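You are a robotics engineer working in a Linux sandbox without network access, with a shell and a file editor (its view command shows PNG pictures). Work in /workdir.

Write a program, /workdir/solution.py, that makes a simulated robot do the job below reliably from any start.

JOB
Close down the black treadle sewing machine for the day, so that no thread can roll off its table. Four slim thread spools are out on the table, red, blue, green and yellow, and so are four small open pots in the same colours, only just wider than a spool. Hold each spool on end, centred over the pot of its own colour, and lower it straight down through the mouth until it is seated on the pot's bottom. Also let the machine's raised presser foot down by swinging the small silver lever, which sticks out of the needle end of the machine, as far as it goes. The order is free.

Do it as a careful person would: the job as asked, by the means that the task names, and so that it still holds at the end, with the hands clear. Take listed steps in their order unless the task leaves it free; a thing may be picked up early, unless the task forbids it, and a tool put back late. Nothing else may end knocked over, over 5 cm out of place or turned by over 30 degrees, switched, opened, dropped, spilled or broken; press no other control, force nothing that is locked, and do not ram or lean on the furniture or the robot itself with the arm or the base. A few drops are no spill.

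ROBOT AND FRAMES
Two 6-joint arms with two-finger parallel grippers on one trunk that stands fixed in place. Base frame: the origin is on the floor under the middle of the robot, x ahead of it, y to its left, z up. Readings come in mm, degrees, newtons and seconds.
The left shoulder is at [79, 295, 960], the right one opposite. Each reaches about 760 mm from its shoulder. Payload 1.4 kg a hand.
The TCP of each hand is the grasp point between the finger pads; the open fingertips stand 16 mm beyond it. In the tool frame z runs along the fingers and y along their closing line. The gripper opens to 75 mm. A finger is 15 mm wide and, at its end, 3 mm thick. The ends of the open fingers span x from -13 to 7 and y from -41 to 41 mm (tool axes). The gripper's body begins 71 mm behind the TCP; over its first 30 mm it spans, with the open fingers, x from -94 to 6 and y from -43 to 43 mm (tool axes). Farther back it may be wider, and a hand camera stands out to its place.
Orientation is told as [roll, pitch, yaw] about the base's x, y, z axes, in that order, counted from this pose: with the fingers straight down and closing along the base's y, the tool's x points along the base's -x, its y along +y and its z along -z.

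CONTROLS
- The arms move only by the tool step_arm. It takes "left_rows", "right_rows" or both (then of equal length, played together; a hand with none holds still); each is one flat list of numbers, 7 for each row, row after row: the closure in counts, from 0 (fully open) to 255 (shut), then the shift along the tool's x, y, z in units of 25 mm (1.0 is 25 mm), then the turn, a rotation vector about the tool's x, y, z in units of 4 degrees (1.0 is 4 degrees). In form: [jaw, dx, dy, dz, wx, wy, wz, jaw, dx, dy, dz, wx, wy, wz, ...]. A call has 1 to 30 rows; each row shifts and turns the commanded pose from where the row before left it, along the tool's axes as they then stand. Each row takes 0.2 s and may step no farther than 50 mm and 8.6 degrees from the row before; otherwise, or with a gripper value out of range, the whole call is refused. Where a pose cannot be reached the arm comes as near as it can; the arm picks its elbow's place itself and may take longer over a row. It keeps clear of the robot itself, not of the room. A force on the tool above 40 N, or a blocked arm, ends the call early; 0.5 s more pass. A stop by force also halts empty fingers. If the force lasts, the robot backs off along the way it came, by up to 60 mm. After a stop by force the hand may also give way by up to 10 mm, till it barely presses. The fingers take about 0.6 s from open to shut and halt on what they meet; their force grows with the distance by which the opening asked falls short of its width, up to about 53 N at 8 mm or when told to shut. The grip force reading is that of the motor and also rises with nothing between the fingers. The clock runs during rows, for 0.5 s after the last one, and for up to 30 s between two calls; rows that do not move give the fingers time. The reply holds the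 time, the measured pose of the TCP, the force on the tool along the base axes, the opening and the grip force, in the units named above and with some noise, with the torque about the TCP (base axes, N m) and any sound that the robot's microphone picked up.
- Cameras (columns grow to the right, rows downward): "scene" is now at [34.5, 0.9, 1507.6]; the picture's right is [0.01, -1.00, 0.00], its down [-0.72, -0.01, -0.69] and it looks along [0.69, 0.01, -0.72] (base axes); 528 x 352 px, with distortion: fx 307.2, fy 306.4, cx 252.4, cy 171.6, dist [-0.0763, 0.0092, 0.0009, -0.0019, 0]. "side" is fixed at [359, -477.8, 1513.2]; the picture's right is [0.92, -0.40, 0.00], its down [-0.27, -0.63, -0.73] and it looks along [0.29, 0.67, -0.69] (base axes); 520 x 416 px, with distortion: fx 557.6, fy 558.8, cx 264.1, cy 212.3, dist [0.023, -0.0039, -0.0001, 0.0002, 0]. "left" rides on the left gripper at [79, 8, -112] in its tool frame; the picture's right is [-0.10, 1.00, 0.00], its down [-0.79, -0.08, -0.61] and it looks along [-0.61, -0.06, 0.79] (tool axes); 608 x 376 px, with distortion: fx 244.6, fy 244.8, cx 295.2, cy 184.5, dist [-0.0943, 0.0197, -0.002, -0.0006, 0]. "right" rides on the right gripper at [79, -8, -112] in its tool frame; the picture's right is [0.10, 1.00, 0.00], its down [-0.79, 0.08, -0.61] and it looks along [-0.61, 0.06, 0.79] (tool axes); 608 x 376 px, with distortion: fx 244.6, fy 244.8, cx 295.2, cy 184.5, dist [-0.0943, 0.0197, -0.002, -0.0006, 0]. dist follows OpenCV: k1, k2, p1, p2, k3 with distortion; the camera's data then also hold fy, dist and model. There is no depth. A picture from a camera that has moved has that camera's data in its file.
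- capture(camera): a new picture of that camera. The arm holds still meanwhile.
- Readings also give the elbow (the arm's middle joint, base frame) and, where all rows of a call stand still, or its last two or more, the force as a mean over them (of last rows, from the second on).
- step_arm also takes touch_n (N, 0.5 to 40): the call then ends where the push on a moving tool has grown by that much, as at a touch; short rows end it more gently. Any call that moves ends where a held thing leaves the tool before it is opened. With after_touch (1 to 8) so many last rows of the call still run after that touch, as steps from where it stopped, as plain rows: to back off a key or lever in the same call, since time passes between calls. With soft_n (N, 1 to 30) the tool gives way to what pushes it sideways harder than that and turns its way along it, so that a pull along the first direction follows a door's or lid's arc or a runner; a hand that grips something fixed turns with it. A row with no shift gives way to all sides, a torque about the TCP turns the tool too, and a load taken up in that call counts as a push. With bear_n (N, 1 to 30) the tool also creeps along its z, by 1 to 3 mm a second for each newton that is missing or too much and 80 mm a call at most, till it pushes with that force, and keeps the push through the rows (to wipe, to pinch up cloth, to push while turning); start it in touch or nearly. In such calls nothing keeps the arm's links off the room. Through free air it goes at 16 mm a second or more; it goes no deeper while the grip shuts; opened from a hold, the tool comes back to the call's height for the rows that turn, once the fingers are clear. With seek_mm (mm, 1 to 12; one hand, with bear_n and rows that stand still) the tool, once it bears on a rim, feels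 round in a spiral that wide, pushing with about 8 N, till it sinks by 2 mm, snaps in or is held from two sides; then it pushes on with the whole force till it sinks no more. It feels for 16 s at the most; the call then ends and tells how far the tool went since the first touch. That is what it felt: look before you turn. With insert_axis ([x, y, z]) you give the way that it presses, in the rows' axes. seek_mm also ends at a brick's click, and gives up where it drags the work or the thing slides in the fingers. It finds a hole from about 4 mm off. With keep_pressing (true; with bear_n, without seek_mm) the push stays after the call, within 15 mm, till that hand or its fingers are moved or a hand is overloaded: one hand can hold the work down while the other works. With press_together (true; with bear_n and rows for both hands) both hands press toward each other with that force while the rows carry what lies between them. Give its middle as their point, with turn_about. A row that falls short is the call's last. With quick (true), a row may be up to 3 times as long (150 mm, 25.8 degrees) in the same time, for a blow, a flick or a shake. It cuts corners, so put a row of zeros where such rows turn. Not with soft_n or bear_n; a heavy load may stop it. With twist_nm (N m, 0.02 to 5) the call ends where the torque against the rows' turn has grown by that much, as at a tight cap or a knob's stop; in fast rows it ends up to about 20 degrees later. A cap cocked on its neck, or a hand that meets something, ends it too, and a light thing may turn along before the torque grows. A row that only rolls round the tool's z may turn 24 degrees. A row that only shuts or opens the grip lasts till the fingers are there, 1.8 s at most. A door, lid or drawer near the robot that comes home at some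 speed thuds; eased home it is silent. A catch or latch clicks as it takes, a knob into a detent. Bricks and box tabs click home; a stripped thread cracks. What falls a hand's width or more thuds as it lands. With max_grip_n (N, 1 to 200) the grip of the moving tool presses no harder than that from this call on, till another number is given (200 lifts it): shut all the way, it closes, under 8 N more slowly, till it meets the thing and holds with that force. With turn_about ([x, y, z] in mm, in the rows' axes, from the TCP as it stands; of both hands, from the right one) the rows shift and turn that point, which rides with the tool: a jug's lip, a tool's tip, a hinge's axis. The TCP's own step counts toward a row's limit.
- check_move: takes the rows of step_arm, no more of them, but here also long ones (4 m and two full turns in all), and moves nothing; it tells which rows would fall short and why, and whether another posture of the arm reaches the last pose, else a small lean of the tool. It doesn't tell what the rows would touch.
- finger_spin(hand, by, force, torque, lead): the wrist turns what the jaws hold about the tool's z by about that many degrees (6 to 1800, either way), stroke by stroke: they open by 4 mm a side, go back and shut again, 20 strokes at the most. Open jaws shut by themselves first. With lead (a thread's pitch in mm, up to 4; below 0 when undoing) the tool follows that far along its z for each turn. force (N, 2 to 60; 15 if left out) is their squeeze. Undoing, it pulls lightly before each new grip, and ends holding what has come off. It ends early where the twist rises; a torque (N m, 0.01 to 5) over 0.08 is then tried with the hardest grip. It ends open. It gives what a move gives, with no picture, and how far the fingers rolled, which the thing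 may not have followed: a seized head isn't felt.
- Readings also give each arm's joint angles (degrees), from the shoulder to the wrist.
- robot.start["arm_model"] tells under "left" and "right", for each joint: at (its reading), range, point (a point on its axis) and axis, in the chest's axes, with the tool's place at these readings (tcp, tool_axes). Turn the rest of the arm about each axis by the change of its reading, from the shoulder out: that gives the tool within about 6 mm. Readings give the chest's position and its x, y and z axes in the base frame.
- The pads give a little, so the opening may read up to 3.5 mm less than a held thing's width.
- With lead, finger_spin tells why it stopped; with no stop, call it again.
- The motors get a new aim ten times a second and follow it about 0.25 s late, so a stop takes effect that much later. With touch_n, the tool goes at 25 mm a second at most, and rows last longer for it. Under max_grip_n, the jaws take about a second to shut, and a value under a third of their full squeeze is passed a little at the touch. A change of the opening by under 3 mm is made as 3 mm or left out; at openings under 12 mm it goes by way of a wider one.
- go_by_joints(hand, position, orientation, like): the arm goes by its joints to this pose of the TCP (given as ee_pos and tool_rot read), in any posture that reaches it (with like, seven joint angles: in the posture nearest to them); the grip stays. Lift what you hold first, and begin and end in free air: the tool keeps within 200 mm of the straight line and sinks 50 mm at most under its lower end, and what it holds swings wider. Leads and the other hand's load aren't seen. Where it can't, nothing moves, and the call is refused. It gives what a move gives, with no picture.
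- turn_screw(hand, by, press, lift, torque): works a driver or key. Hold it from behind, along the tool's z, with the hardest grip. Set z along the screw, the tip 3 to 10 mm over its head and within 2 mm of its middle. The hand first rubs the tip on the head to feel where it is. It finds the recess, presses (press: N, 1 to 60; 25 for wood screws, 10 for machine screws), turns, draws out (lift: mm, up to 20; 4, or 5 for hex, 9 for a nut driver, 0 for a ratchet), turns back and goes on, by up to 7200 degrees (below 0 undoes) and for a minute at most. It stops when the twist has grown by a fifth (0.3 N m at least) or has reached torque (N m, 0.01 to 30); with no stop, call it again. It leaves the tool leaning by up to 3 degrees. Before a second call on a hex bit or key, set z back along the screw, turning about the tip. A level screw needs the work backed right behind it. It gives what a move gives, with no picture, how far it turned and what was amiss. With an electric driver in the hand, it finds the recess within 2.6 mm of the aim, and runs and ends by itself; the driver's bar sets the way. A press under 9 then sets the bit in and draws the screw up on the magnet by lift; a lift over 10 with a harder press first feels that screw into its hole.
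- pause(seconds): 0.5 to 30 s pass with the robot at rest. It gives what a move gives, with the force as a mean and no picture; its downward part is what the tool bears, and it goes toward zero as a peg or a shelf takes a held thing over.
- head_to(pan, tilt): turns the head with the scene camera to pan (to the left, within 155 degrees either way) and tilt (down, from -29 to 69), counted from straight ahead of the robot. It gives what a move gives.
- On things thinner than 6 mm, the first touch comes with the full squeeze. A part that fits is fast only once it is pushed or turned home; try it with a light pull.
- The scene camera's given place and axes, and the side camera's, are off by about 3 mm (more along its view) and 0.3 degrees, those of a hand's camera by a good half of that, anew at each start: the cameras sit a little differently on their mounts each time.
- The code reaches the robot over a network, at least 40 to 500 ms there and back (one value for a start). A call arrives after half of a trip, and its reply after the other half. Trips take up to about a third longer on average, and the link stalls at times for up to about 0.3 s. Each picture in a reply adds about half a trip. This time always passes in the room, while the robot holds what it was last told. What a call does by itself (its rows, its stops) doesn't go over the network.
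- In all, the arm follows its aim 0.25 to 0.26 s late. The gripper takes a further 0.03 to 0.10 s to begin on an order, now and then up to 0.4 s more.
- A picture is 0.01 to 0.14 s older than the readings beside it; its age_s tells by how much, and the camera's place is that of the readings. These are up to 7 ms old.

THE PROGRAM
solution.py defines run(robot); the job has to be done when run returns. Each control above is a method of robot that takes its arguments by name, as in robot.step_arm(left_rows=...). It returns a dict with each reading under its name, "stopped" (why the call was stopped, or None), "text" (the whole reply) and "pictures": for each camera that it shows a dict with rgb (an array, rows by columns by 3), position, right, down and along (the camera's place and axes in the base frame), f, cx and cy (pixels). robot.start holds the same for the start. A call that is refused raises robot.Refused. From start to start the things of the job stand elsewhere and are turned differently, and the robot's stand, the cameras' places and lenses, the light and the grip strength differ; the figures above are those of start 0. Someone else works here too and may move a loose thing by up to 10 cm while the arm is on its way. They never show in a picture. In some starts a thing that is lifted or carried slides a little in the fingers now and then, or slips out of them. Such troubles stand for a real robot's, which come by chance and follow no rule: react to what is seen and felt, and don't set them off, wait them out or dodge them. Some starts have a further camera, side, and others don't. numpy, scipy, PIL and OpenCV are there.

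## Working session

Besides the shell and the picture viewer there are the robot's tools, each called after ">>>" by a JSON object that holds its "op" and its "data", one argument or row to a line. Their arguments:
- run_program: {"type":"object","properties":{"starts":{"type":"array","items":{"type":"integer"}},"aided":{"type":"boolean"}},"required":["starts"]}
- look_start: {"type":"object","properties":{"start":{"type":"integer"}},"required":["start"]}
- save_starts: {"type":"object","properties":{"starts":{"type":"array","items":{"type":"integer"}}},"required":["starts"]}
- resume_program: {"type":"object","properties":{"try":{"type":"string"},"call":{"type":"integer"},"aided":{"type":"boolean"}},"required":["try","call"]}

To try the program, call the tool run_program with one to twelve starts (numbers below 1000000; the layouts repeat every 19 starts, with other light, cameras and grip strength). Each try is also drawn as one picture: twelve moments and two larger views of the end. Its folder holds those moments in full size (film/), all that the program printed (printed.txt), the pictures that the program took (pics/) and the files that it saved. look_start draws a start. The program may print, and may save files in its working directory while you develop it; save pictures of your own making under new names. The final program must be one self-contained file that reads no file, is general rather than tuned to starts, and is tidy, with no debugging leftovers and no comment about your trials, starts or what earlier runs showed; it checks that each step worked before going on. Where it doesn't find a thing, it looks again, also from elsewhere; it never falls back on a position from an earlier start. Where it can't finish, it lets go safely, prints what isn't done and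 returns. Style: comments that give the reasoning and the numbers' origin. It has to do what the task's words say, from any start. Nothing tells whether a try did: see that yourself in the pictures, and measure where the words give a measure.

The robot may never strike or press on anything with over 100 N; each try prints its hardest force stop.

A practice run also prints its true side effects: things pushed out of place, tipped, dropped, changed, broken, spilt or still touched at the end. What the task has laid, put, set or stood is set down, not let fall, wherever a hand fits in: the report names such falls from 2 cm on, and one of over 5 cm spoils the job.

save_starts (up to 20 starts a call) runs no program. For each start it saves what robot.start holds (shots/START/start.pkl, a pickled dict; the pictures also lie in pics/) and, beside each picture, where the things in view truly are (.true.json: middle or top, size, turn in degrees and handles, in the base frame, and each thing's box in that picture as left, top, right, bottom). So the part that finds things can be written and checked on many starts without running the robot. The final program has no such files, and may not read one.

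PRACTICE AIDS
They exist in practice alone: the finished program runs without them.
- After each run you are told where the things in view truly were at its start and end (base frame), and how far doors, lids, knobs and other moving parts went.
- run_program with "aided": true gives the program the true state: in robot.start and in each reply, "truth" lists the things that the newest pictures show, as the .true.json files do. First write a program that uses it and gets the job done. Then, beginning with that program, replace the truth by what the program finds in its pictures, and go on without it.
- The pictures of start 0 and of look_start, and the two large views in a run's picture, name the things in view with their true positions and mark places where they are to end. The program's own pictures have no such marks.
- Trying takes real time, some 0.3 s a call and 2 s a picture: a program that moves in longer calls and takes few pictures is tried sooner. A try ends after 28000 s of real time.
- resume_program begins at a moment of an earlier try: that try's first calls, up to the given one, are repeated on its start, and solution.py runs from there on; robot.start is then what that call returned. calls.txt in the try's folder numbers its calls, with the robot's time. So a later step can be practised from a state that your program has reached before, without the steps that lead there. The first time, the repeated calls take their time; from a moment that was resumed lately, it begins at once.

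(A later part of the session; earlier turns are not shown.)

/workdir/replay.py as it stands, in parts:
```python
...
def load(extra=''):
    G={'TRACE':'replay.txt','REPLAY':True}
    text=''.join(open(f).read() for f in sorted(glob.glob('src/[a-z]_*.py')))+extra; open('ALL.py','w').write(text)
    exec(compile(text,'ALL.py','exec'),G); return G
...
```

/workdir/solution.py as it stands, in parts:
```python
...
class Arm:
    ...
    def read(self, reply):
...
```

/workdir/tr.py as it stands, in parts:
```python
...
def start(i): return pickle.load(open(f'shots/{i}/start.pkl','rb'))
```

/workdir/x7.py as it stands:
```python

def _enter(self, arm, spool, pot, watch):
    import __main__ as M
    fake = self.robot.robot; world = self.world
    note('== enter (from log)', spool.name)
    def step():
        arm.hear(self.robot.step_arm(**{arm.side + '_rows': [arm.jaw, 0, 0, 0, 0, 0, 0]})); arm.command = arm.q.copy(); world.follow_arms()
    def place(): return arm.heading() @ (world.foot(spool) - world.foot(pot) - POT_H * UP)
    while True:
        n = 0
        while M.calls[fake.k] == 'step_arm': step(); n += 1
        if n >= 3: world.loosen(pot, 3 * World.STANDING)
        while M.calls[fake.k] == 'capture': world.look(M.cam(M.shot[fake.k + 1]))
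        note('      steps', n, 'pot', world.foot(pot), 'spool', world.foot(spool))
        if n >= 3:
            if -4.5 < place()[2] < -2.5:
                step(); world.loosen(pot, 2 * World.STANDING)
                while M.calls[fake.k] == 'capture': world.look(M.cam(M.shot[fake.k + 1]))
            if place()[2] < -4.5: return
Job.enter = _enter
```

>>> {"op": "run_program", "data": {
  "starts": [193696,426448,811514,599053,170924,275905,587307,219850,28370,39965,858642,824122]
}}

```text
start 193696: the program ran to its end; ended at 416 s after 230 calls; force stops 0; side effects: none; picture: runs/038_start193696/film.png
truly, at the start (base frame, mm): thread spool middle [499.0, 105.0, 788.0], turned 46.0 degrees; bead pot middle [507.0, 50.0, 779.0], turned 121.0 degrees; thread spool middle [581.0, 2.0, 788.0], turned 135.0 degrees; bead pot middle [505.0, -15.0, 779.0], turned -58.0 degrees; thread spool middle [574.0, -121.0, 788.0], turned -44.0 degrees; bead pot middle [489.0, -83.0, 779.0], turned -10.0 degrees; thread spool middle [564.0, -199.0, 788.0], turned 49.0 degrees; bead pot middle [476.0, -211.0, 779.0], turned 18.0 degrees; treadle machine foot lever middle [723.0, -48.0, 847.0], turned to 50.0 degrees (shut 0.0, open 50.0); thread cop middle [509.0, -368.0, 921.0], turned -90.0 degrees; thread cop middle [510.0, -363.0, 876.0], turned -90.0 degrees; thread cop middle [554.0, -346.0, 921.0], turned -90.0 degrees; thread cop middle [511.0, -359.0, 831.0], turned -90.0 degrees; thread cop middle [558.0, -348.0, 876.0], turned -90.0 degrees; tall plastic jar middle [538.0, -370.0, 887.0], turned -90.0 degrees; thread cop middle [551.0, -396.0, 921.0], turned -90.0 degrees
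truly, at the end (base frame, mm): thread spool middle [499.0, 53.0, 792.0], turned 76.0 degrees; bead pot middle [499.0, 53.0, 779.0], turned 116.0 degrees; thread spool middle [498.0, -19.0, 792.0], turned 139.0 degrees; bead pot middle [498.0, -19.0, 779.0], turned -59.0 degrees; thread spool middle [482.0, -85.0, 792.0], turned -18.0 degrees; bead pot middle [481.0, -85.0, 779.0], turned -11.0 degrees; thread spool middle [468.0, -211.0, 792.0], turned 53.0 degrees; bead pot middle [469.0, -211.0, 779.0], turned 18.0 degrees; treadle machine foot lever middle [715.0, -48.0, 885.0], turned to 0.0 degrees (shut 0.0, open 50.0); thread cop middle [509.0, -368.0, 921.0], turned -90.0 degrees; thread cop middle [510.0, -363.0, 876.0], turned -90.0 degrees; thread cop middle [554.0, -346.0, 921.0], turned -90.0 degrees; thread cop middle [551.0, -396.0, 921.0], turned -90.0 degrees; thread cop middle [511.0, -359.0, 831.0], turned -90.0 degrees; tall plastic jar middle [538.0, -370.0, 887.0], turned -90.0 degrees; thread cop middle [546.0, -397.0, 876.0], turned -90.0 degrees
truly, parts that move: treadle machine foot lever turns from 0 (shut) to 50 (open) degrees: 50 at the start, -0 to 50 on the way, 0 at the end; treadle machine needle bar slides from 0 (shut) to 28 (open) mm: 0 at the start, 0 to 0 on the way, 0 at the end; treadle machine presser foot slides from 0 (shut) to 12 (open) mm: 11.5 at the start, 0 to 11.5 on the way, 0 at the end; treadle machine stitch dial turns from 0 (shut) to 140 (open) degrees: 0 at the start, 0 to 0 on the way, 0 at the end

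start 426448: the program ran to its end; ended at 496 s after 245 calls; force stops 0; side effects: none; picture: runs/038_start426448/film.png
truly, at the start (base frame, mm): thread spool middle [592.0, 94.0, 788.0], turned -15.0 degrees; bead pot middle [513.0, 110.0, 779.0], turned -142.0 degrees; thread spool middle [585.0, 18.0, 788.0], turned -13.0 degrees; bead pot middle [476.0, 15.0, 779.0], turned 2.0 degrees; thread spool middle [587.0, -124.0, 788.0], turned 40.0 degrees; bead pot middle [510.0, -87.0, 779.0], turned -99.0 degrees; thread spool middle [550.0, -223.0, 788.0], turned -145.0 degrees; bead pot middle [494.0, -205.0, 779.0], turned -67.0 degrees; treadle machine foot lever middle [723.0, -48.0, 847.0], turned to 50.0 degrees (shut 0.0, open 50.0); thread cop middle [509.0, -368.0, 921.0], turned -90.0 degrees; thread cop middle [510.0, -363.0, 876.0], turned -90.0 degrees; thread cop middle [554.0, -346.0, 921.0], turned -90.0 degrees; thread cop middle [511.0, -359.0, 831.0], turned -90.0 degrees; tall plastic jar middle [538.0, -370.0, 887.0], turned -90.0 degrees; thread cop middle [558.0, -348.0, 876.0], turned -90.0 degrees; thread cop middle [551.0, -396.0, 921.0], turned -90.0 degrees
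truly, at the end (base frame, mm): thread spool middle [509.0, 111.0, 792.0], turned -18.0 degrees; bead pot middle [508.0, 111.0, 779.0], turned -147.0 degrees; thread spool middle [474.0, 13.0, 792.0], turned -19.0 degrees; bead pot middle [473.0, 14.0, 779.0], turned -1.0 degrees; thread spool middle [504.0, -89.0, 792.0], turned 47.0 degrees; bead pot middle [504.0, -89.0, 779.0], turned -94.0 degrees; thread spool middle [489.0, -206.0, 792.0], turned -141.0 degrees; bead pot middle [488.0, -207.0, 779.0], turned -66.0 degrees; treadle machine foot lever middle [715.0, -48.0, 885.0], turned to 0.0 degrees (shut 0.0, open 50.0); thread cop middle [509.0, -368.0, 921.0], turned -90.0 degrees; thread cop middle [510.0, -363.0, 876.0], turned -90.0 degrees; thread cop middle [554.0, -346.0, 921.0], turned -90.0 degrees; thread cop middle [551.0, -396.0, 921.0], turned -90.0 degrees; thread cop middle [511.0, -359.0, 831.0], turned -90.0 degrees; tall plastic jar middle [538.0, -370.0, 887.0], turned -90.0 degrees; thread cop middle [546.0, -397.0, 876.0], turned -90.0 degrees
truly, parts that move: treadle machine foot lever turns from 0 (shut) to 50 (open) degrees: 50 at the start, -0 to 50 on the way, 0 at the end; treadle machine needle bar slides from 0 (shut) to 28 (open) mm: 0 at the start, 0 to 0 on the way, 0 at the end; treadle machine presser foot slides from 0 (shut) to 12 (open) mm: 11.5 at the start, 0 to 11.5 on the way, 0 at the end; treadle machine stitch dial turns from 0 (shut) to 140 (open) degrees: 0 at the start, 0 to 0 on the way, 0 at the end

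start 811514: the program ran to its end; ended at 427 s after 257 calls; force stops 0; side effects: none; picture: runs/038_start811514/film.png
truly, at the start (base frame, mm): thread spool middle [457.0, 185.0, 788.0], turned 90.0 degrees; bead pot middle [410.0, 133.0, 779.0], turned -87.0 degrees; thread spool middle [576.0, 124.0, 788.0], turned 33.0 degrees; bead pot middle [516.0, 93.0, 779.0], turned -47.0 degrees; thread spool middle [626.0, 42.0, 788.0], turned 11.0 degrees; bead pot middle [553.0, 35.0, 779.0], turned -94.0 degrees; thread spool middle [667.0, -33.0, 788.0], turned -87.0 degrees; bead pot middle [677.0, -107.0, 779.0], turned 148.0 degrees; treadle machine foot lever middle [687.0, 194.0, 847.0], turned to 50.0 degrees (shut 0.0, open 50.0); tied bundle middle [436.0, 461.0, 798.0], turned -45.0 degrees; red sash middle [254.0, 347.0, 727.0], its own corners [[176.0, 344.0, 605.0], [292.0, 226.0, 761.0], [386.0, 294.0, 762.0], [258.0, 421.0, 627.0]], 54% lying open; pattern box middle [618.0, 519.0, 812.0], turned -45.0 degrees
truly, at the end (base frame, mm): thread spool middle [415.0, 131.0, 792.0], turned 80.0 degrees; bead pot middle [416.0, 132.0, 779.0], turned -79.0 degrees; thread spool middle [514.0, 97.0, 792.0], turned 16.0 degrees; bead pot middle [513.0, 97.0, 779.0], turned -47.0 degrees; thread spool middle [546.0, 41.0, 792.0], turned 22.0 degrees; bead pot middle [546.0, 41.0, 779.0], turned -97.0 degrees; thread spool middle [669.0, -110.0, 792.0], turned -92.0 degrees; bead pot middle [668.0, -110.0, 779.0], turned 149.0 degrees; treadle machine foot lever middle [681.0, 189.0, 885.0], turned to 0.0 degrees (shut 0.0, open 50.0); tied bundle middle [436.0, 461.0, 798.0], turned -45.0 degrees; red sash middle [254.0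, 347.0, 727.0], its own corners [[176.0, 344.0, 605.0], [292.0, 226.0, 761.0], [386.0, 294.0, 762.0], [258.0, 421.0, 627.0]], 54% lying open; pattern box middle [618.0, 519.0, 812.0], turned -45.0 degrees
truly, parts that move: treadle machine foot lever turns from 0 (shut) to 50 (open) degrees: 50 at the start, -0 to 50 on the way, 0 at the end; treadle machine needle bar slides from 0 (shut) to 28 (open) mm: 0 at the start, 0 to 0 on the way, 0 at the end; treadle machine presser foot slides from 0 (shut) to 12 (open) mm: 11.5 at the start, 0 to 11.5 on the way, 0 at the end; treadle machine stitch dial turns from 0 (shut) to 140 (open) degrees: 0 at the start, 0 to 0 on the way, 0 at the end

start 599053: the program ran to its end; ended at 447 s after 243 calls; force stops 0; side effects: none; picture: runs/038_start599053/film.png
truly, at the start (base frame, mm): thread spool middle [490.0, 193.0, 788.0], turned -165.0 degrees; bead pot middle [463.0, 117.0, 779.0], turned -174.0 degrees; thread spool middle [559.0, 140.0, 788.0], turned 7.0 degrees; bead pot middle [495.0, 57.0, 779.0], turned -45.0 degrees; thread spool middle [639.0, 33.0, 788.0], turned 30.0 degrees; bead pot middle [579.0, 8.0, 779.0], turned 42.0 degrees; thread spool middle [665.0, -61.0, 788.0], turned 41.0 degrees; bead pot middle [721.0, -83.0, 779.0], turned 156.0 degrees; treadle machine foot lever middle [687.0, 194.0, 847.0], turned to 50.0 degrees (shut 0.0, open 50.0); red sash middle [254.0, 347.0, 727.0], its own corners [[176.0, 344.0, 605.0], [292.0, 226.0, 761.0], [386.0, 294.0, 762.0], [258.0, 421.0, 627.0]], 54% lying open; tied bundle middle [436.0, 461.0, 798.0], turned -45.0 degrees; treadle machine needle bar middle [718.0, 173.0, 881.0], slid to 0.0 (shut 0.0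, open 28.0)
truly, at the end (base frame, mm): thread spool middle [454.0, 121.0, 792.0], turned -175.0 degrees; bead pot middle [454.0, 121.0, 779.0], turned -171.0 degrees; thread spool middle [492.0, 61.0, 792.0], turned -4.0 degrees; bead pot middle [491.0, 62.0, 779.0], turned -42.0 degrees; thread spool middle [573.0, 12.0, 792.0], turned 37.0 degrees; bead pot middle [573.0, 12.0, 779.0], turned 49.0 degrees; thread spool middle [712.0, -85.0, 792.0], turned 31.0 degrees; bead pot middle [711.0, -85.0, 779.0], turned 160.0 degrees; treadle machine foot lever middle [681.0, 189.0, 885.0], turned to 0.0 degrees (shut 0.0, open 50.0); tied bundle middle [436.0, 461.0, 798.0], turned -45.0 degrees; red sash middle [254.0, 347.0, 727.0], its own corners [[176.0, 344.0, 605.0], [292.0, 226.0, 761.0], [386.0, 294.0, 762.0], [258.0, 421.0, 627.0]], 54% lying open; pattern box middle [618.0, 519.0, 812.0], turned -45.0 degrees
truly, parts that move: treadle machine foot lever turns from 0 (shut) to 50 (open) degrees: 50 at the start, -0 to 50 on the way, 0 at the end; treadle machine needle bar slides from 0 (shut) to 28 (open) mm: 0 at the start, 0 to 0 on the way, 0 at the end; treadle machine presser foot slides from 0 (shut) to 12 (open) mm: 11.5 at the start, 0 to 11.5 on the way, 0 at the end; treadle machine stitch dial turns from 0 (shut) to 140 (open) degrees: 0 at the start, 0 to 0 on the way, 0 at the end

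start 170924: the program ran to its end; ended at 421 s after 245 calls; force stops 0; side effects: none; picture: runs/038_start170924/film.png
truly, at the start (base frame, mm): thread spool middle [457.0, 155.0, 788.0], turned -41.0 degrees; bead pot middle [434.0, 107.0, 779.0], turned -101.0 degrees; thread spool middle [509.0, 122.0, 788.0], turned -67.0 degrees; bead pot middle [484.0, 57.0, 779.0], turned 20.0 degrees; thread spool middle [601.0, 78.0, 788.0], turned 122.0 degrees; bead pot middle [569.0, 5.0, 779.0], turned -110.0 degrees; thread spool middle [655.0, -121.0, 788.0], turned -65.0 degrees; bead pot middle [731.0, -64.0, 779.0], turned -143.0 degrees; treadle machine foot lever middle [687.0, 194.0, 847.0], turned to 50.0 degrees (shut 0.0, open 50.0); tied bundle middle [436.0, 461.0, 798.0], turned -45.0 degrees; red sash middle [254.0, 347.0, 727.0], its own corners [[176.0, 344.0, 605.0], [292.0, 226.0, 761.0], [386.0, 294.0, 762.0], [258.0, 421.0, 627.0]], 54% lying open; pattern box middle [618.0, 519.0, 812.0], turned -45.0 degrees
truly, at the end (base frame, mm): thread spool middle [430.0, 109.0, 792.0], turned -88.0 degrees; bead pot middle [429.0, 109.0, 779.0], turned -103.0 degrees; thread spool middle [482.0, 64.0, 792.0], turned -92.0 degrees; bead pot middle [481.0, 64.0, 779.0], turned 23.0 degrees; thread spool middle [561.0, 11.0, 792.0], turned 117.0 degrees; bead pot middle [561.0, 11.0, 779.0], turned -112.0 degrees; thread spool middle [723.0, -66.0, 792.0], turned -70.0 degrees; bead pot middle [724.0, -66.0, 779.0], turned -141.0 degrees; treadle machine foot lever middle [681.0, 189.0, 885.0], turned to 0.0 degrees (shut 0.0, open 50.0); tied bundle middle [436.0, 461.0, 798.0], turned -45.0 degrees; red sash middle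 [254.0, 347.0, 727.0], its own corners [[176.0, 344.0, 605.0], [292.0, 226.0, 761.0], [386.0, 294.0, 762.0], [258.0, 421.0, 627.0]], 54% lying open; pattern box middle [618.0, 519.0, 812.0], turned -45.0 degrees
truly, parts that move: treadle machine foot lever turns from 0 (shut) to 50 (open) degrees: 50 at the start, -0 to 50 on the way, 0 at the end; treadle machine needle bar slides from 0 (shut) to 28 (open) mm: 0 at the start, 0 to 0 on the way, 0 at the end; treadle machine presser foot slides from 0 (shut) to 12 (open) mm: 11.5 at the start, 0 to 11.5 on the way, 0 at the end; treadle machine stitch dial turns from 0 (shut) to 140 (open) degrees: 0 at the start, 0 to 0 on the way, 0 at the end

start 275905: the program ran to its end; ended at 540 s after 291 calls; force stops 0; side effects: none; picture: runs/038_start275905/film.png
truly, at the start (base frame, mm): thread spool middle [472.0, 190.0, 788.0], turned 123.0 degrees; bead pot middle [416.0, 130.0, 779.0], turned 161.0 degrees; thread spool middle [577.0, 95.0, 788.0], turned 170.0 degrees; bead pot middle [512.0, 65.0, 779.0], turned 14.0 degrees; thread spool middle [628.0, 41.0, 788.0], turned 120.0 degrees; bead pot middle [571.0, -17.0, 779.0], turned 90.0 degrees; thread spool middle [719.0, -23.0, 788.0], turned 177.0 degrees; bead pot middle [699.0, -75.0, 779.0], turned -64.0 degrees; treadle machine foot lever middle [686.0, 194.0, 847.0], turned to 50.0 degrees (shut 0.0, open 50.0); red sash middle [254.0, 347.0, 727.0], its own corners [[176.0, 344.0, 605.0], [292.0, 226.0, 761.0], [386.0, 294.0, 762.0], [258.0, 421.0, 627.0]], 54% lying open; tied bundle middle [436.0, 461.0, 798.0], turned -45.0 degrees; treadle machine needle bar middle [718.0, 173.0, 881.0], slid to 0.0 (shut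 0.0, open 28.0)
truly, at the end (base frame, mm): thread spool middle [416.0, 131.0, 792.0], turned 114.0 degrees; bead pot middle [415.0, 131.0, 779.0], turned 158.0 degrees; thread spool middle [506.0, 68.0, 792.0], turned 162.0 degrees; bead pot middle [506.0, 68.0, 779.0], turned 20.0 degrees; thread spool middle [570.0, -5.0, 792.0], turned 114.0 degrees; bead pot middle [569.0, -5.0, 779.0], turned 97.0 degrees; thread spool middle [698.0, -76.0, 792.0], turned 168.0 degrees; bead pot middle [698.0, -76.0, 779.0], turned -64.0 degrees; treadle machine foot lever middle [681.0, 189.0, 885.0], turned to 0.0 degrees (shut 0.0, open 50.0); tied bundle middle [436.0, 461.0, 798.0], turned -45.0 degrees; red sash middle [254.0, 347.0, 727.0], its own corners [[176.0, 344.0, 605.0], [292.0, 226.0, 761.0], [386.0, 294.0, 762.0], [258.0, 421.0, 627.0]], 54% lying open; pattern box middle [618.0, 519.0, 812.0], turned -45.0 degrees
truly, parts that move: treadle machine foot lever turns from 0 (shut) to 50 (open) degrees: 50 at the start, -0 to 50 on the way, 0 at the end; treadle machine needle bar slides from 0 (shut) to 28 (open) mm: 0 at the start, 0 to 0 on the way, 0 at the end; treadle machine presser foot slides from 0 (shut) to 12 (open) mm: 11.5 at the start, 0 to 11.5 on the way, 0 at the end; treadle machine stitch dial turns from 0 (shut) to 140 (open) degrees: 0 at the start, 0 to 0 on the way, 0 at the end
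the green spool is not seated in its pot

start 587307: the program ran to its end; ended at 450 s after 229 calls; force stops 0; side effects: none; picture: runs/038_start587307/film.png
truly, at the start (base frame, mm): thread spool middle [481.0, 199.0, 788.0], turned 73.0 degrees; bead pot middle [426.0, 147.0, 779.0], turned -166.0 degrees; thread spool middle [535.0, 134.0, 788.0], turned -89.0 degrees; bead pot middle [452.0, 76.0, 779.0], turned 42.0 degrees; thread spool middle [625.0, 17.0, 788.0], turned -104.0 degrees; bead pot middle [581.0, 48.0, 779.0], turned -69.0 degrees; thread spool middle [663.0, -37.0, 788.0], turned -9.0 degrees; bead pot middle [721.0, -51.0, 779.0], turned 137.0 degrees; treadle machine foot lever middle [686.0, 194.0, 847.0], turned to 50.0 degrees (shut 0.0, open 50.0); red sash middle [254.0, 347.0, 727.0], its own corners [[176.0, 344.0, 605.0], [292.0, 226.0, 761.0], [386.0, 294.0, 762.0], [258.0, 421.0, 627.0]], 54% lying open; tied bundle middle [436.0, 461.0, 798.0], turned -45.0 degrees; treadle machine needle bar middle [718.0, 173.0, 881.0], slid to 0.0 (shut 0.0, open 28.0)
truly, at the end (base frame, mm): thread spool middle [421.0, 150.0, 792.0], turned 61.0 degrees; bead pot middle [421.0, 150.0, 779.0], turned -167.0 degrees; thread spool middle [448.0, 78.0, 792.0], turned -101.0 degrees; bead pot middle [448.0, 78.0, 779.0], turned 44.0 degrees; thread spool middle [574.0, 52.0, 792.0], turned -118.0 degrees; bead pot middle [574.0, 51.0, 779.0], turned -65.0 degrees; thread spool middle [716.0, -54.0, 792.0], turned -12.0 degrees; bead pot middle [715.0, -54.0, 779.0], turned 137.0 degrees; treadle machine foot lever middle [681.0, 189.0, 885.0], turned to 0.0 degrees (shut 0.0, open 50.0); tied bundle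 middle [436.0, 461.0, 798.0], turned -45.0 degrees; red sash middle [254.0, 347.0, 727.0], its own corners [[176.0, 344.0, 605.0], [292.0, 226.0, 761.0], [386.0, 294.0, 762.0], [258.0, 421.0, 627.0]], 54% lying open; pattern box middle [618.0, 519.0, 812.0], turned -45.0 degrees
truly, parts that move: treadle machine foot lever turns from 0 (shut) to 50 (open) degrees: 50 at the start, -0 to 50 on the way, 0 at the end; treadle machine needle bar slides from 0 (shut) to 28 (open) mm: 0 at the start, 0 to 0 on the way, 0 at the end; treadle machine presser foot slides from 0 (shut) to 12 (open) mm: 11.5 at the start, 0 to 11.5 on the way, 0 at the end; treadle machine stitch dial turns from 0 (shut) to 140 (open) degrees: 0 at the start, 0 to 0 on the way, 0 at the end

start 219850: the program ran to its end; ended at 601 s after 367 calls; force stops 0; side effects: none; picture: runs/038_start219850/film.png
truly, at the start (base frame, mm): thread spool middle [473.0, 98.0, 788.0], turned 24.0 degrees; bead pot middle [443.0, 35.0, 779.0], turned -114.0 degrees; thread spool middle [537.0, 46.0, 788.0], turned 12.0 degrees; bead pot middle [513.0, -5.0, 779.0], turned 85.0 degrees; thread spool middle [598.0, -8.0, 788.0], turned 88.0 degrees; bead pot middle [580.0, -66.0, 779.0], turned 173.0 degrees; thread spool middle [673.0, -100.0, 788.0], turned -13.0 degrees; bead pot middle [653.0, -165.0, 779.0], turned -96.0 degrees; treadle machine foot lever middle [687.0, 124.0, 847.0], turned to 50.0 degrees (shut 0.0, open 50.0); red sash middle [254.0, 277.0, 727.0], its own corners [[176.0, 273.0, 605.0], [292.0, 156.0, 761.0], [386.0, 224.0, 762.0], [258.0, 350.0, 627.0]], 54% lying open; tied bundle middle [436.0, 390.0, 798.0], turned -45.0 degrees; treadle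 machine needle bar middle [718.0, 103.0, 881.0], slid to 0.0 (shut 0.0, open 28.0)
truly, at the end (base frame, mm): thread spool middle [441.0, 36.0, 792.0], turned 16.0 degrees; bead pot middle [440.0, 36.0, 779.0], turned -109.0 degrees; thread spool middle [508.0, -13.0, 792.0], turned 8.0 degrees; bead pot middle [508.0, -13.0, 779.0], turned 89.0 degrees; thread spool middle [604.0, -53.0, 792.0], turned 82.0 degrees; bead pot middle [603.0, -54.0, 779.0], turned -179.0 degrees; thread spool middle [649.0, -161.0, 792.0], turned -18.0 degrees; bead pot middle [649.0, -161.0, 779.0], turned -93.0 degrees; treadle machine foot lever middle [681.0, 118.0, 885.0], turned to 0.0 degrees (shut 0.0, open 50.0); tied bundle middle [436.0, 390.0, 798.0], turned -45.0 degrees; red sash middle [254.0, 277.0, 727.0], its own corners [[176.0, 273.0, 605.0], [292.0, 156.0, 761.0], [386.0, 224.0, 762.0], [258.0, 350.0, 627.0]], 54% lying open; pattern box middle [618.0, 449.0, 812.0], turned -45.0 degrees
truly, parts that move: treadle machine foot lever turns from 0 (shut) to 50 (open) degrees: 50 at the start, -0 to 50 on the way, 0 at the end; treadle machine needle bar slides from 0 (shut) to 28 (open) mm: 0 at the start, 0 to 0 on the way, 0 at the end; treadle machine presser foot slides from 0 (shut) to 12 (open) mm: 11.5 at the start, 0 to 11.5 on the way, 0 at the end; treadle machine stitch dial turns from 0 (shut) to 140 (open) degrees: 0 at the start, 0 to 0 on the way, 0 at the end
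the green spool does not go into its pot

start 28370: the program ran to its end; ended at 388 s after 233 calls; force stops 0; side effects: none; picture: runs/038_start28370/film.png
truly, at the start (base frame, mm): thread spool middle [520.0, 102.0, 788.0], turned -114.0 degrees; bead pot middle [477.0, 62.0, 779.0], turned -56.0 degrees; thread spool middle [559.0, 49.0, 788.0], turned -45.0 degrees; bead pot middle [518.0, -25.0, 779.0], turned 156.0 degrees; thread spool middle [609.0, 22.0, 788.0], turned -1.0 degrees; bead pot middle [559.0, -78.0, 779.0], turned -45.0 degrees; thread spool middle [699.0, -100.0, 788.0], turned -40.0 degrees; bead pot middle [602.0, -115.0, 779.0], turned -76.0 degrees; treadle machine foot lever middle [687.0, 123.0, 847.0], turned to 50.0 degrees (shut 0.0, open 50.0); red sash middle [254.0, 276.0, 727.0], its own corners [[176.0, 273.0, 605.0], [292.0, 155.0, 761.0], [386.0, 223.0, 762.0], [258.0, 350.0, 627.0]], 54% lying open; tied bundle middle [436.0, 390.0, 798.0], turned -45.0 degrees; treadle machine needle bar middle [718.0, 102.0, 881.0], slid to 0.0 (shut 0.0, open 28.0)
truly, at the end (base frame, mm): thread spool middle [472.0, 65.0, 792.0], turned -133.0 degrees; bead pot middle [472.0, 65.0, 779.0], turned -61.0 degrees; thread spool middle [506.0, -16.0, 792.0], turned -53.0 degrees; bead pot middle [507.0, -16.0, 779.0], turned 161.0 degrees; thread spool middle [551.0, -74.0, 792.0], turned 5.0 degrees; bead pot middle [550.0, -74.0, 779.0], turned -41.0 degrees; thread spool middle [595.0, -118.0, 792.0], turned -67.0 degrees; bead pot middle [594.0, -118.0, 779.0], turned -79.0 degrees; treadle machine foot lever middle [681.0, 118.0, 885.0], turned to 0.0 degrees (shut 0.0, open 50.0); tied bundle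 middle [436.0, 390.0, 798.0], turned -45.0 degrees; red sash middle [254.0, 276.0, 727.0], its own corners [[176.0, 273.0, 605.0], [292.0, 155.0, 761.0], [386.0, 223.0, 762.0], [258.0, 350.0, 627.0]], 54% lying open; pattern box middle [618.0, 448.0, 812.0], turned -45.0 degrees
truly, parts that move: treadle machine foot lever turns from 0 (shut) to 50 (open) degrees: 50 at the start, -0 to 50 on the way, 0 at the end; treadle machine needle bar slides from 0 (shut) to 28 (open) mm: 0 at the start, 0 to 0 on the way, 0 at the end; treadle machine presser foot slides from 0 (shut) to 12 (open) mm: 11.5 at the start, 0 to 11.5 on the way, 0 at the end; treadle machine stitch dial turns from 0 (shut) to 140 (open) degrees: 0 at the start, 0 to 0 on the way, 0 at the end

start 39965: the program ran to its end; ended at 402 s after 235 calls; force stops 0; side effects: none; picture: runs/038_start39965/film.png
truly, at the start (base frame, mm): thread spool middle [463.0, 166.0, 788.0], turned 158.0 degrees; bead pot middle [433.0, 106.0, 779.0], turned -79.0 degrees; thread spool middle [581.0, 106.0, 788.0], turned 28.0 degrees; bead pot middle [525.0, 55.0, 779.0], turned 26.0 degrees; thread spool middle [622.0, 57.0, 788.0], turned -45.0 degrees; bead pot middle [575.0, 19.0, 779.0], turned 171.0 degrees; thread spool middle [672.0, 31.0, 788.0], turned 50.0 degrees; bead pot middle [692.0, -78.0, 779.0], turned -49.0 degrees; treadle machine foot lever middle [686.0, 194.0, 847.0], turned to 50.0 degrees (shut 0.0, open 50.0); red sash middle [254.0, 347.0, 727.0], its own corners [[176.0, 344.0, 605.0], [292.0, 226.0, 761.0], [386.0, 294.0, 762.0], [258.0, 421.0, 627.0]], 54% lying open; tied bundle middle [436.0, 461.0, 798.0], turned -45.0 degrees; treadle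 machine needle bar middle [718.0, 173.0, 881.0], slid to 0.0 (shut 0.0, open 28.0)
truly, at the end (base frame, mm): thread spool middle [430.0, 108.0, 792.0], turned 151.0 degrees; bead pot middle [429.0, 108.0, 779.0], turned -74.0 degrees; thread spool middle [521.0, 61.0, 792.0], turned 16.0 degrees; bead pot middle [520.0, 60.0, 779.0], turned 25.0 degrees; thread spool middle [567.0, 24.0, 792.0], turned -39.0 degrees; bead pot middle [566.0, 24.0, 779.0], turned 178.0 degrees; thread spool middle [681.0, -83.0, 792.0], turned 41.0 degrees; bead pot middle [680.0, -83.0, 779.0], turned -47.0 degrees; treadle machine foot lever middle [681.0, 189.0, 885.0], turned to 0.0 degrees (shut 0.0, open 50.0); tied bundle middle [436.0, 461.0, 798.0], turned -45.0 degrees; red sash middle [254.0, 347.0, 727.0], its own corners [[176.0, 344.0, 605.0], [292.0, 226.0, 761.0], [386.0, 294.0, 762.0], [258.0, 421.0, 627.0]], 54% lying open; pattern box middle [618.0, 519.0, 812.0], turned -45.0 degrees
truly, parts that move: treadle machine foot lever turns from 0 (shut) to 50 (open) degrees: 50 at the start, -0 to 50 on the way, 0 at the end; treadle machine needle bar slides from 0 (shut) to 28 (open) mm: 0 at the start, 0 to 0 on the way, 0 at the end; treadle machine presser foot slides from 0 (shut) to 12 (open) mm: 11.5 at the start, 0 to 11.5 on the way, 0 at the end; treadle machine stitch dial turns from 0 (shut) to 140 (open) degrees: 0 at the start, 0 to 0 on the way, 0 at the end

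start 858642: the program ran to its end; ended at 557 s after 268 calls; force stops 0; side effects: none; picture: runs/038_start858642/film.png
truly, at the start (base frame, mm): thread spool middle [460.0, 115.0, 788.0], turned -171.0 degrees; bead pot middle [476.0, 56.0, 779.0], turned -159.0 degrees; thread spool middle [571.0, 38.0, 788.0], turned 152.0 degrees; bead pot middle [488.0, -17.0, 779.0], turned 78.0 degrees; thread spool middle [633.0, -19.0, 788.0], turned -24.0 degrees; bead pot middle [578.0, -70.0, 779.0], turned -84.0 degrees; thread spool middle [701.0, -85.0, 788.0], turned 46.0 degrees; bead pot middle [722.0, -133.0, 779.0], turned -13.0 degrees; treadle machine foot lever middle [687.0, 124.0, 847.0], turned to 50.0 degrees (shut 0.0, open 50.0); red sash middle [254.0, 277.0, 727.0], its own corners [[176.0, 273.0, 605.0], [292.0, 156.0, 761.0], [386.0, 224.0, 762.0], [258.0, 350.0, 627.0]], 54% lying open; tied bundle middle [436.0, 390.0, 798.0], turned -45.0 degrees
truly, at the end (base frame, mm): thread spool middle [470.0, 60.0, 792.0], turned -165.0 degrees; bead pot middle [469.0, 60.0, 779.0], turned -158.0 degrees; thread spool middle [484.0, -14.0, 792.0], turned 142.0 degrees; bead pot middle [483.0, -14.0, 779.0], turned 82.0 degrees; thread spool middle [571.0, -74.0, 792.0], turned -21.0 degrees; bead pot middle [570.0, -74.0, 779.0], turned -83.0 degrees; thread spool middle [716.0, -136.0, 792.0], turned 43.0 degrees; bead pot middle [716.0, -136.0, 779.0], turned -23.0 degrees; treadle machine foot lever middle [681.0, 118.0, 885.0], turned to 0.0 degrees (shut 0.0, open 50.0); tied bundle middle [436.0, 390.0, 798.0], turned -45.0 degrees; red sash middle [254.0, 277.0, 727.0], its own corners [[176.0, 273.0, 605.0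], [292.0, 156.0, 761.0], [386.0, 224.0, 762.0], [258.0, 350.0, 627.0]], 54% lying open; pattern box middle [618.0, 449.0, 812.0], turned -45.0 degrees
truly, parts that move: treadle machine foot lever turns from 0 (shut) to 50 (open) degrees: 50 at the start, -0 to 50 on the way, 0 at the end; treadle machine needle bar slides from 0 (shut) to 28 (open) mm: 0 at the start, 0 to 0 on the way, 0 at the end; treadle machine presser foot slides from 0 (shut) to 12 (open) mm: 11.5 at the start, 0 to 11.5 on the way, 0 at the end; treadle machine stitch dial turns from 0 (shut) to 140 (open) degrees: 0 at the start, 0 to 0 on the way, 0 at the end
the yellow spool is not seated in its pot

start 824122: the program ran to its end; ended at 467 s after 225 calls; force stops 0; side effects: none; picture: runs/038_start824122/film.png
truly, at the start (base frame, mm): thread spool middle [512.0, 183.0, 788.0], turned -115.0 degrees; bead pot middle [415.0, 130.0, 779.0], turned -129.0 degrees; thread spool middle [565.0, 132.0, 788.0], turned 71.0 degrees; bead pot middle [482.0, 64.0, 779.0], turned -167.0 degrees; thread spool middle [607.0, 70.0, 788.0], turned 22.0 degrees; bead pot middle [567.0, -25.0, 779.0], turned 102.0 degrees; thread spool middle [714.0, -65.0, 788.0], turned -90.0 degrees; bead pot middle [672.0, -103.0, 779.0], turned 130.0 degrees; treadle machine foot lever middle [686.0, 194.0, 847.0], turned to 50.0 degrees (shut 0.0, open 50.0); tied bundle middle [436.0, 461.0, 798.0], turned -45.0 degrees; red sash middle [254.0, 347.0, 727.0], its own corners [[176.0, 344.0, 605.0], [292.0, 226.0, 761.0], [386.0, 294.0, 762.0], [258.0, 421.0, 627.0]], 54% lying open; pattern box middle [618.0, 519.0, 812.0], turned -45.0 degrees
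truly, at the end (base frame, mm): thread spool middle [411.0, 134.0, 792.0], turned -126.0 degrees; bead pot middle [411.0, 134.0, 779.0], turned -129.0 degrees; thread spool middle [480.0, 66.0, 792.0], turned 60.0 degrees; bead pot middle [480.0, 66.0, 779.0], turned -167.0 degrees; thread spool middle [562.0, -23.0, 792.0], turned 12.0 degrees; bead pot middle [561.0, -23.0, 779.0], turned 106.0 degrees; thread spool middle [659.0, -109.0, 792.0], turned -86.0 degrees; bead pot middle [659.0, -109.0, 779.0], turned 127.0 degrees; treadle machine foot lever middle [681.0, 189.0, 885.0], turned to 0.0 degrees (shut 0.0, open 50.0); tied bundle middle [436.0, 461.0, 798.0], turned -45.0 degrees; red sash middle [254.0, 347.0, 727.0], its own corners [[176.0, 344.0, 605.0], [292.0, 226.0, 761.0], [386.0, 294.0, 762.0], [258.0, 421.0, 627.0]], 54% lying open
truly, parts that move: treadle machine foot lever turns from 0 (shut) to 50 (open) degrees: 50 at the start, -0 to 50 on the way, 0 at the end; treadle machine needle bar slides from 0 (shut) to 28 (open) mm: 0 at the start, 0 to 0 on the way, 0 at the end; treadle machine presser foot slides from 0 (shut) to 12 (open) mm: 11.5 at the start, 0 to 11.5 on the way, 0 at the end; treadle machine stitch dial turns from 0 (shut) to 140 (open) degrees: 0 at the start, 0 to 0 on the way, 0 at the end
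```

```bash
cd /workdir && cmp solution.py final_v5.py && echo same
python3 - <<'E'
for s in (275905,219850,858642):
    calls=[l.split() for l in open(f'/workdir/runs/038_start{s}/calls.txt')]
    t=''.join({'step_arm':'s','capture':'c','go_by_joints':'g'}.get(c[-1],'H') for c in calls)
    out='';k=0
    import re
    print(s,' '.join(f'{m.start()+1}:{m.group()}' for m in re.finditer(r'[gH][sc]*',t) if len(m.group())>12 or m.group()[0]=='H'))
E
python3 - <<'E'
s=open('/workdir/x7.py').read()
s=s.replace("        while M.calls[fake.k] == 'step_arm': step(); n += 1\n","        if M.calls[fake.k] == 'go_by_joints': raise SystemExit\n        while M.calls[fake.k] == 'step_arm': step(); n += 1\n")
open('/workdir/x7.py','w').write(s)
E
sed -i "s/G={'TRACE':'replay.txt'/G={'TRACE':__import__('os').environ.get('TRACE','replay.txt')/" replay.py
```

```text
same
275905 5:Hccc 17:gsccscsccsscc 30:gsccsccsccsccssssccssccsccsssccsccsccsscc 78:gsccscsccsscc 91:gsccsccsccsccsccsccsssccsccsccsscc 132:gsccscsccsscc 145:gsccsccsccsccsssccsccsccssccsss 182:Hcc 185:Hcc 188:Hcc 191:Hcc 194:H 213:gsccscsccsscc 226:gsccsccsccsssccsccsccsscc 258:gssscsscscscscscscscscscssss 289:Hcc
219850 5:Hccc 18:gsccscsccsscc 31:gsccsccsssccsccsccsscc 61:gsccscsccsscc 74:gsccsccsccsssccsccsccsscc 106:gsccscsccsscc 119:gsccsccsccsccssssccssccsccsccsccssssccssccsccssssccssccsccssssccssccsccssssccssccsccsccssssccssccssssccssccsccssssccssccc 240:gsccsccsccsccsssccsccsccsscc 275:gsccscsccsccsscc 291:gsccsccsccsccsccsccsssccsccsccsscc 332:gssscscsscscscscscscscscscssss 365:Hcc
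858642 5:Hccc 17:gsccscsccsscc 30:gsccsccsssccsccsccsscc 59:gsccscsccsscc 72:gsccsccsccsssccsccsccsscc 106:gsccscsccsccsscc 122:gssccsccsccsssccsccsccsscc 155:gsccscsccsscc 168:gssccsccsccsccsssccsccsccssccsss 206:Hcc 209:Hcc 212:Hcc 215:Hcc 218:H 233:gssscsscscscscscscscscscscssss 266:Hcc
```

>>> {"op": "save_starts", "data": {
  "starts": [275905,219850,858642]
}}

```text
shots/275905: start.pkl, pics/000_scene.true.json, pics/000_right.true.json, pics/000_left.true.json, pics/000_side.true.json
shots/219850: start.pkl, pics/000_scene.true.json, pics/000_right.true.json, pics/000_left.true.json, pics/000_side.true.json
shots/858642: start.pkl, pics/000_scene.true.json, pics/000_right.true.json, pics/000_left.true.json, pics/000_side.true.json
```

```bash
cd /workdir && for s in 275905 219850 858642; do TRACE=r_$s.txt OMP_NUM_THREADS=1 timeout 300 python3 rp2.py runs/038_start$s shots/$s/start.pkl "" x7.py > o_$s.txt 2>&1 & done; wait; cat o_275905.txt o_219850.txt o_858642.txt; ls -la r_*.txt
echo "#### 219850"; awk '$1>=119 && $1<=262 && /LOOK left/ || /steps [3-9]/ || /== (take|put)/' r_219850.txt | sed -E 's/ (r|b|y)[sp][!?]?[0-9]+\/[0-9]+//g; s/ M[0-9]+\/[0-9]+//; s/dcam \[[^]]*\]//; s/ +/ /g' | cut -c1-130 | tail -n +8 | head -48
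for s in 275905 858642; do echo "#### $s"; grep -B7 -A2 "TROUBLE\|== confirm" r_$s.txt | grep "LOOK\|==\|TROU" | sed -E 's/dcam \[[^]]*\]//; s/ +/ /g' | awk '($1>=172 && $1<=180 && "'$s'"=="275905") || ($1>=196 && $1<=204 && "'$s'"=="858642")' | cut -c1-190; done
```

```text
the green spool is not seated in its pot
diverged at 283 step_arm None capture left
diverged at 27 step_arm None capture left
-rw-r--r-- 1 agent agent 31710 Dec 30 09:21 r_219850.txt
-rw-r--r-- 1 agent agent 33390 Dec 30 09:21 r_275905.txt
-rw-r--r-- 1 agent agent  2637 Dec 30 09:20 r_858642.txt
#### 219850
== put right green spool green pot
122 LOOK left gs37/38 gp70/73 | rel [-1.3 0.7 25.9] tilt [-0.2 0.3] inhand [-3.7 0.2 1.4] 0.2s
125 LOOK left gs37/37 gp73/73 | rel [ 3.6 -0.7 9.9] tilt [-7.4 -0. ] inhand [-3.9 0.1 1.2] 0.2s
128 LOOK left gs30/30 gp67/67 | rel [ 2.9 -0.5 8.5] tilt [-7.1 -0.4] inhand [-4.1 0.1 1. ] 0.2s
131 LOOK left gs28/28 gp64/64 | rel [1.4 0.3 7. ] tilt [-6.8 -0.7] inhand [-4.2 0.1 0.9] 0.2s
137 LOOK left gs25/25 gp53/53 | rel [-8.5 1. 0.5] tilt [-6.2 -0.7] inhand [-4.2 0.2 1. ] 0.2s
 steps 4 pot [578. -62.5 760. ] spool [569.9 -64.9 798.5]
141 LOOK left gs28/28 gp64/64 | rel [ 1.6 -2.5 6.5] tilt [-9.8 0.3] inhand [-4.3 0.2 1. ] 0.2s
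144 LOOK left gs26/26 gp63/63 | rel [ 0.4 -0.3 4.9] tilt [-9.7 -0.9] inhand [-4.3 0.2 0.9] 0.2s
147 LOOK left gs29/29 gp64/64 | rel [ 3.1 -1. 6.3] tilt [-9.6 -0.1] inhand [-4.5 0.2 1. ] 0.2s
150 LOOK left gs29/29 gp64/64 | rel [2.4 0. 6.4] tilt [-9.2 -0.8] inhand [-4.6 0.2 0.9] 0.3s
156 LOOK left gs24/24 gp59/59 | rel [-6. 0.7 1.5] tilt [-8.5 -1.1] inhand [-4.5 0.2 0.9] 0.2s
 steps 4 pot [581.3 -61.2 760. ] spool [575.6 -63. 799.5]
160 LOOK left gs29/29 gp63/65 | rel [ 4.2 -1.1 8.2] tilt [-10.1 -0. ] inhand [-4.6 0.2 0.8] 0.3s
163 LOOK left gs36/36 gp72/73 | rel [ 4.5 0.4 10.8] tilt [-10.3 -0.9] inhand [-4.5 0.2 0.9] 0.3s
169 LOOK left gs25/25 gp61/61 | rel [-5.6 0.4 1.5] tilt [-8.9 -1. ] inhand [-4.4 0.2 1. ] 0.2s
 steps 4 pot [584.2 -59.9 760. ] spool [578.9 -61.8 799.5]
173 LOOK left gs29/29 gp64/65 | rel [ 1.5 -1.3 7.4] tilt [-9.6 -0.3] inhand [-4.6 0.2 0.8] 0.3s
176 LOOK left gs30/30 gp72/72 | rel [ 1. -0.9 9.6] tilt [-9.7 -0.8] inhand [-4.7 0.2 0.7] 0.3s
182 LOOK left gs24/24 gp56/56 | rel [-4.3 -1.2 0.2] tilt [-8.7 -0.8] inhand [-3.5 0.3 2. ] 0.2s
 steps 4 pot [587.4 -59. 760. ] spool [583.9 -61.9 798.2]
186 LOOK left gs26/29 gp65/66 | rel [ 5.1 -1.3 7.4] tilt [-10.5 -0.1] inhand [-4.2 0.3 1.1] 0.2s
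189 LOOK left gs25/29 gp63/64 | rel [ 4.1 -0. 7.4] tilt [-10.6 -0.8] inhand [-4.3 0.3 0.8] 0.2s
195 LOOK left gs24/24 gp57/57 | rel [-3.1 -1.6 1.4] tilt [-8.8 -0.8] inhand [-4.3 0.3 1. ] 0.2s
 steps 4 pot [589.1 -58.1 760. ] spool [586.9 -60.9 799.4]
199 LOOK left gs28/29 gp64/64 | rel [ 3.9 -2.5 6.8] tilt [-10.1 0.4] inhand [-4.2 0.3 1.1] 0.2s
202 LOOK left gs28/29 gp65/65 | rel [ 5. -0.9 7.7] tilt [-10. 0.3] inhand [-4.2 0.4 1.1] 0.2s
205 LOOK left gs37/37 gp73/73 | rel [ 5.8 1.3 11.4] tilt [-9.8 -0.9] inhand [-4.1 0.3 1.1] 0.2s
211 LOOK left gs25/25 gp58/58 | rel [-5.9 1.1 1. ] tilt [-8.4 -1.1] inhand [-4.1 0.4 1.1] 0.2s
 steps 4 pot [592.3 -56.7 760. ] spool [586.5 -58.2 799. ]
215 LOOK left gs28/30 gp65/65 | rel [ 3.4 -0.8 7.7] tilt [-9.5 -0.2] inhand [-4.2 0.3 1.1] 0.2s
221 LOOK left gs17/24 gp58/58 | rel [-6.7 -0.9 0.7] tilt [-9. -0.3] inhand [-4.1 0.3 1.2] 0.2s
 steps 4 pot [596.9 -54.6 760. ] spool [591.2 -58.2 798.7]
225 LOOK left gs28/29 gp63/64 | rel [ 2.4 -2.6 6. ] tilt [-9.8 0.5] inhand [-4.1 0.3 1.3] 0.2s
228 LOOK left gs29/30 gp66/68 | rel [ 3. -0.3 9.3] tilt [-10.1 -0.7] inhand [-4.3 0.3 0.9] 0.3s
234 LOOK left gs22/24 gp58/59 | rel [-4.7 -1.4 1.3] tilt [-8.8 -1. ] inhand [-4.3 0.4 1.1] 0.2s
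 steps 4 pot [599.3 -53.2 760. ] spool [595.6 -56.4 799.3]
238 LOOK left gs37/37 gp73/73 | rel [-7.6 -1.8 23.5] tilt [-8.1 -1. ] inhand [-3.9 0.4 1.3] 0.2s
#### 275905
172 LOOK right bs8/8 gs9/10 bp16/16 gp28/28 yp29/30 M49/49 0.2s
#### 858642
```

```bash
cd /workdir && cmp solution.py final_v5.py && echo same && wc -l solution.py && ls runs | tail -30 && grep -n "open(\|pickle\|np.load\|imwrite\|truth" solution.py; grep -n "print(" solution.py
```

```text
same
1742 solution.py
032_start804272
032_start842214
034_start638049
034_start711172
035_start273982
035_start318442
035_start347496
035_start591111
035_start638049
035_start780228
036_start22026
036_start318442
036_start347496
036_start638049
037_start200127
037_start22026
037_start638049
037_start711172
038_start170924
038_start193696
038_start219850
038_start275905
038_start28370
038_start39965
038_start426448
038_start587307
038_start599053
038_start811514
038_start824122
038_start858642
1607:            print(trouble)
1724:                print(trouble)
1736:                print(f"Not done: the {colour} spool is not seen in its pot.")
1738:            print("Not done: the presser foot is not down.")
```

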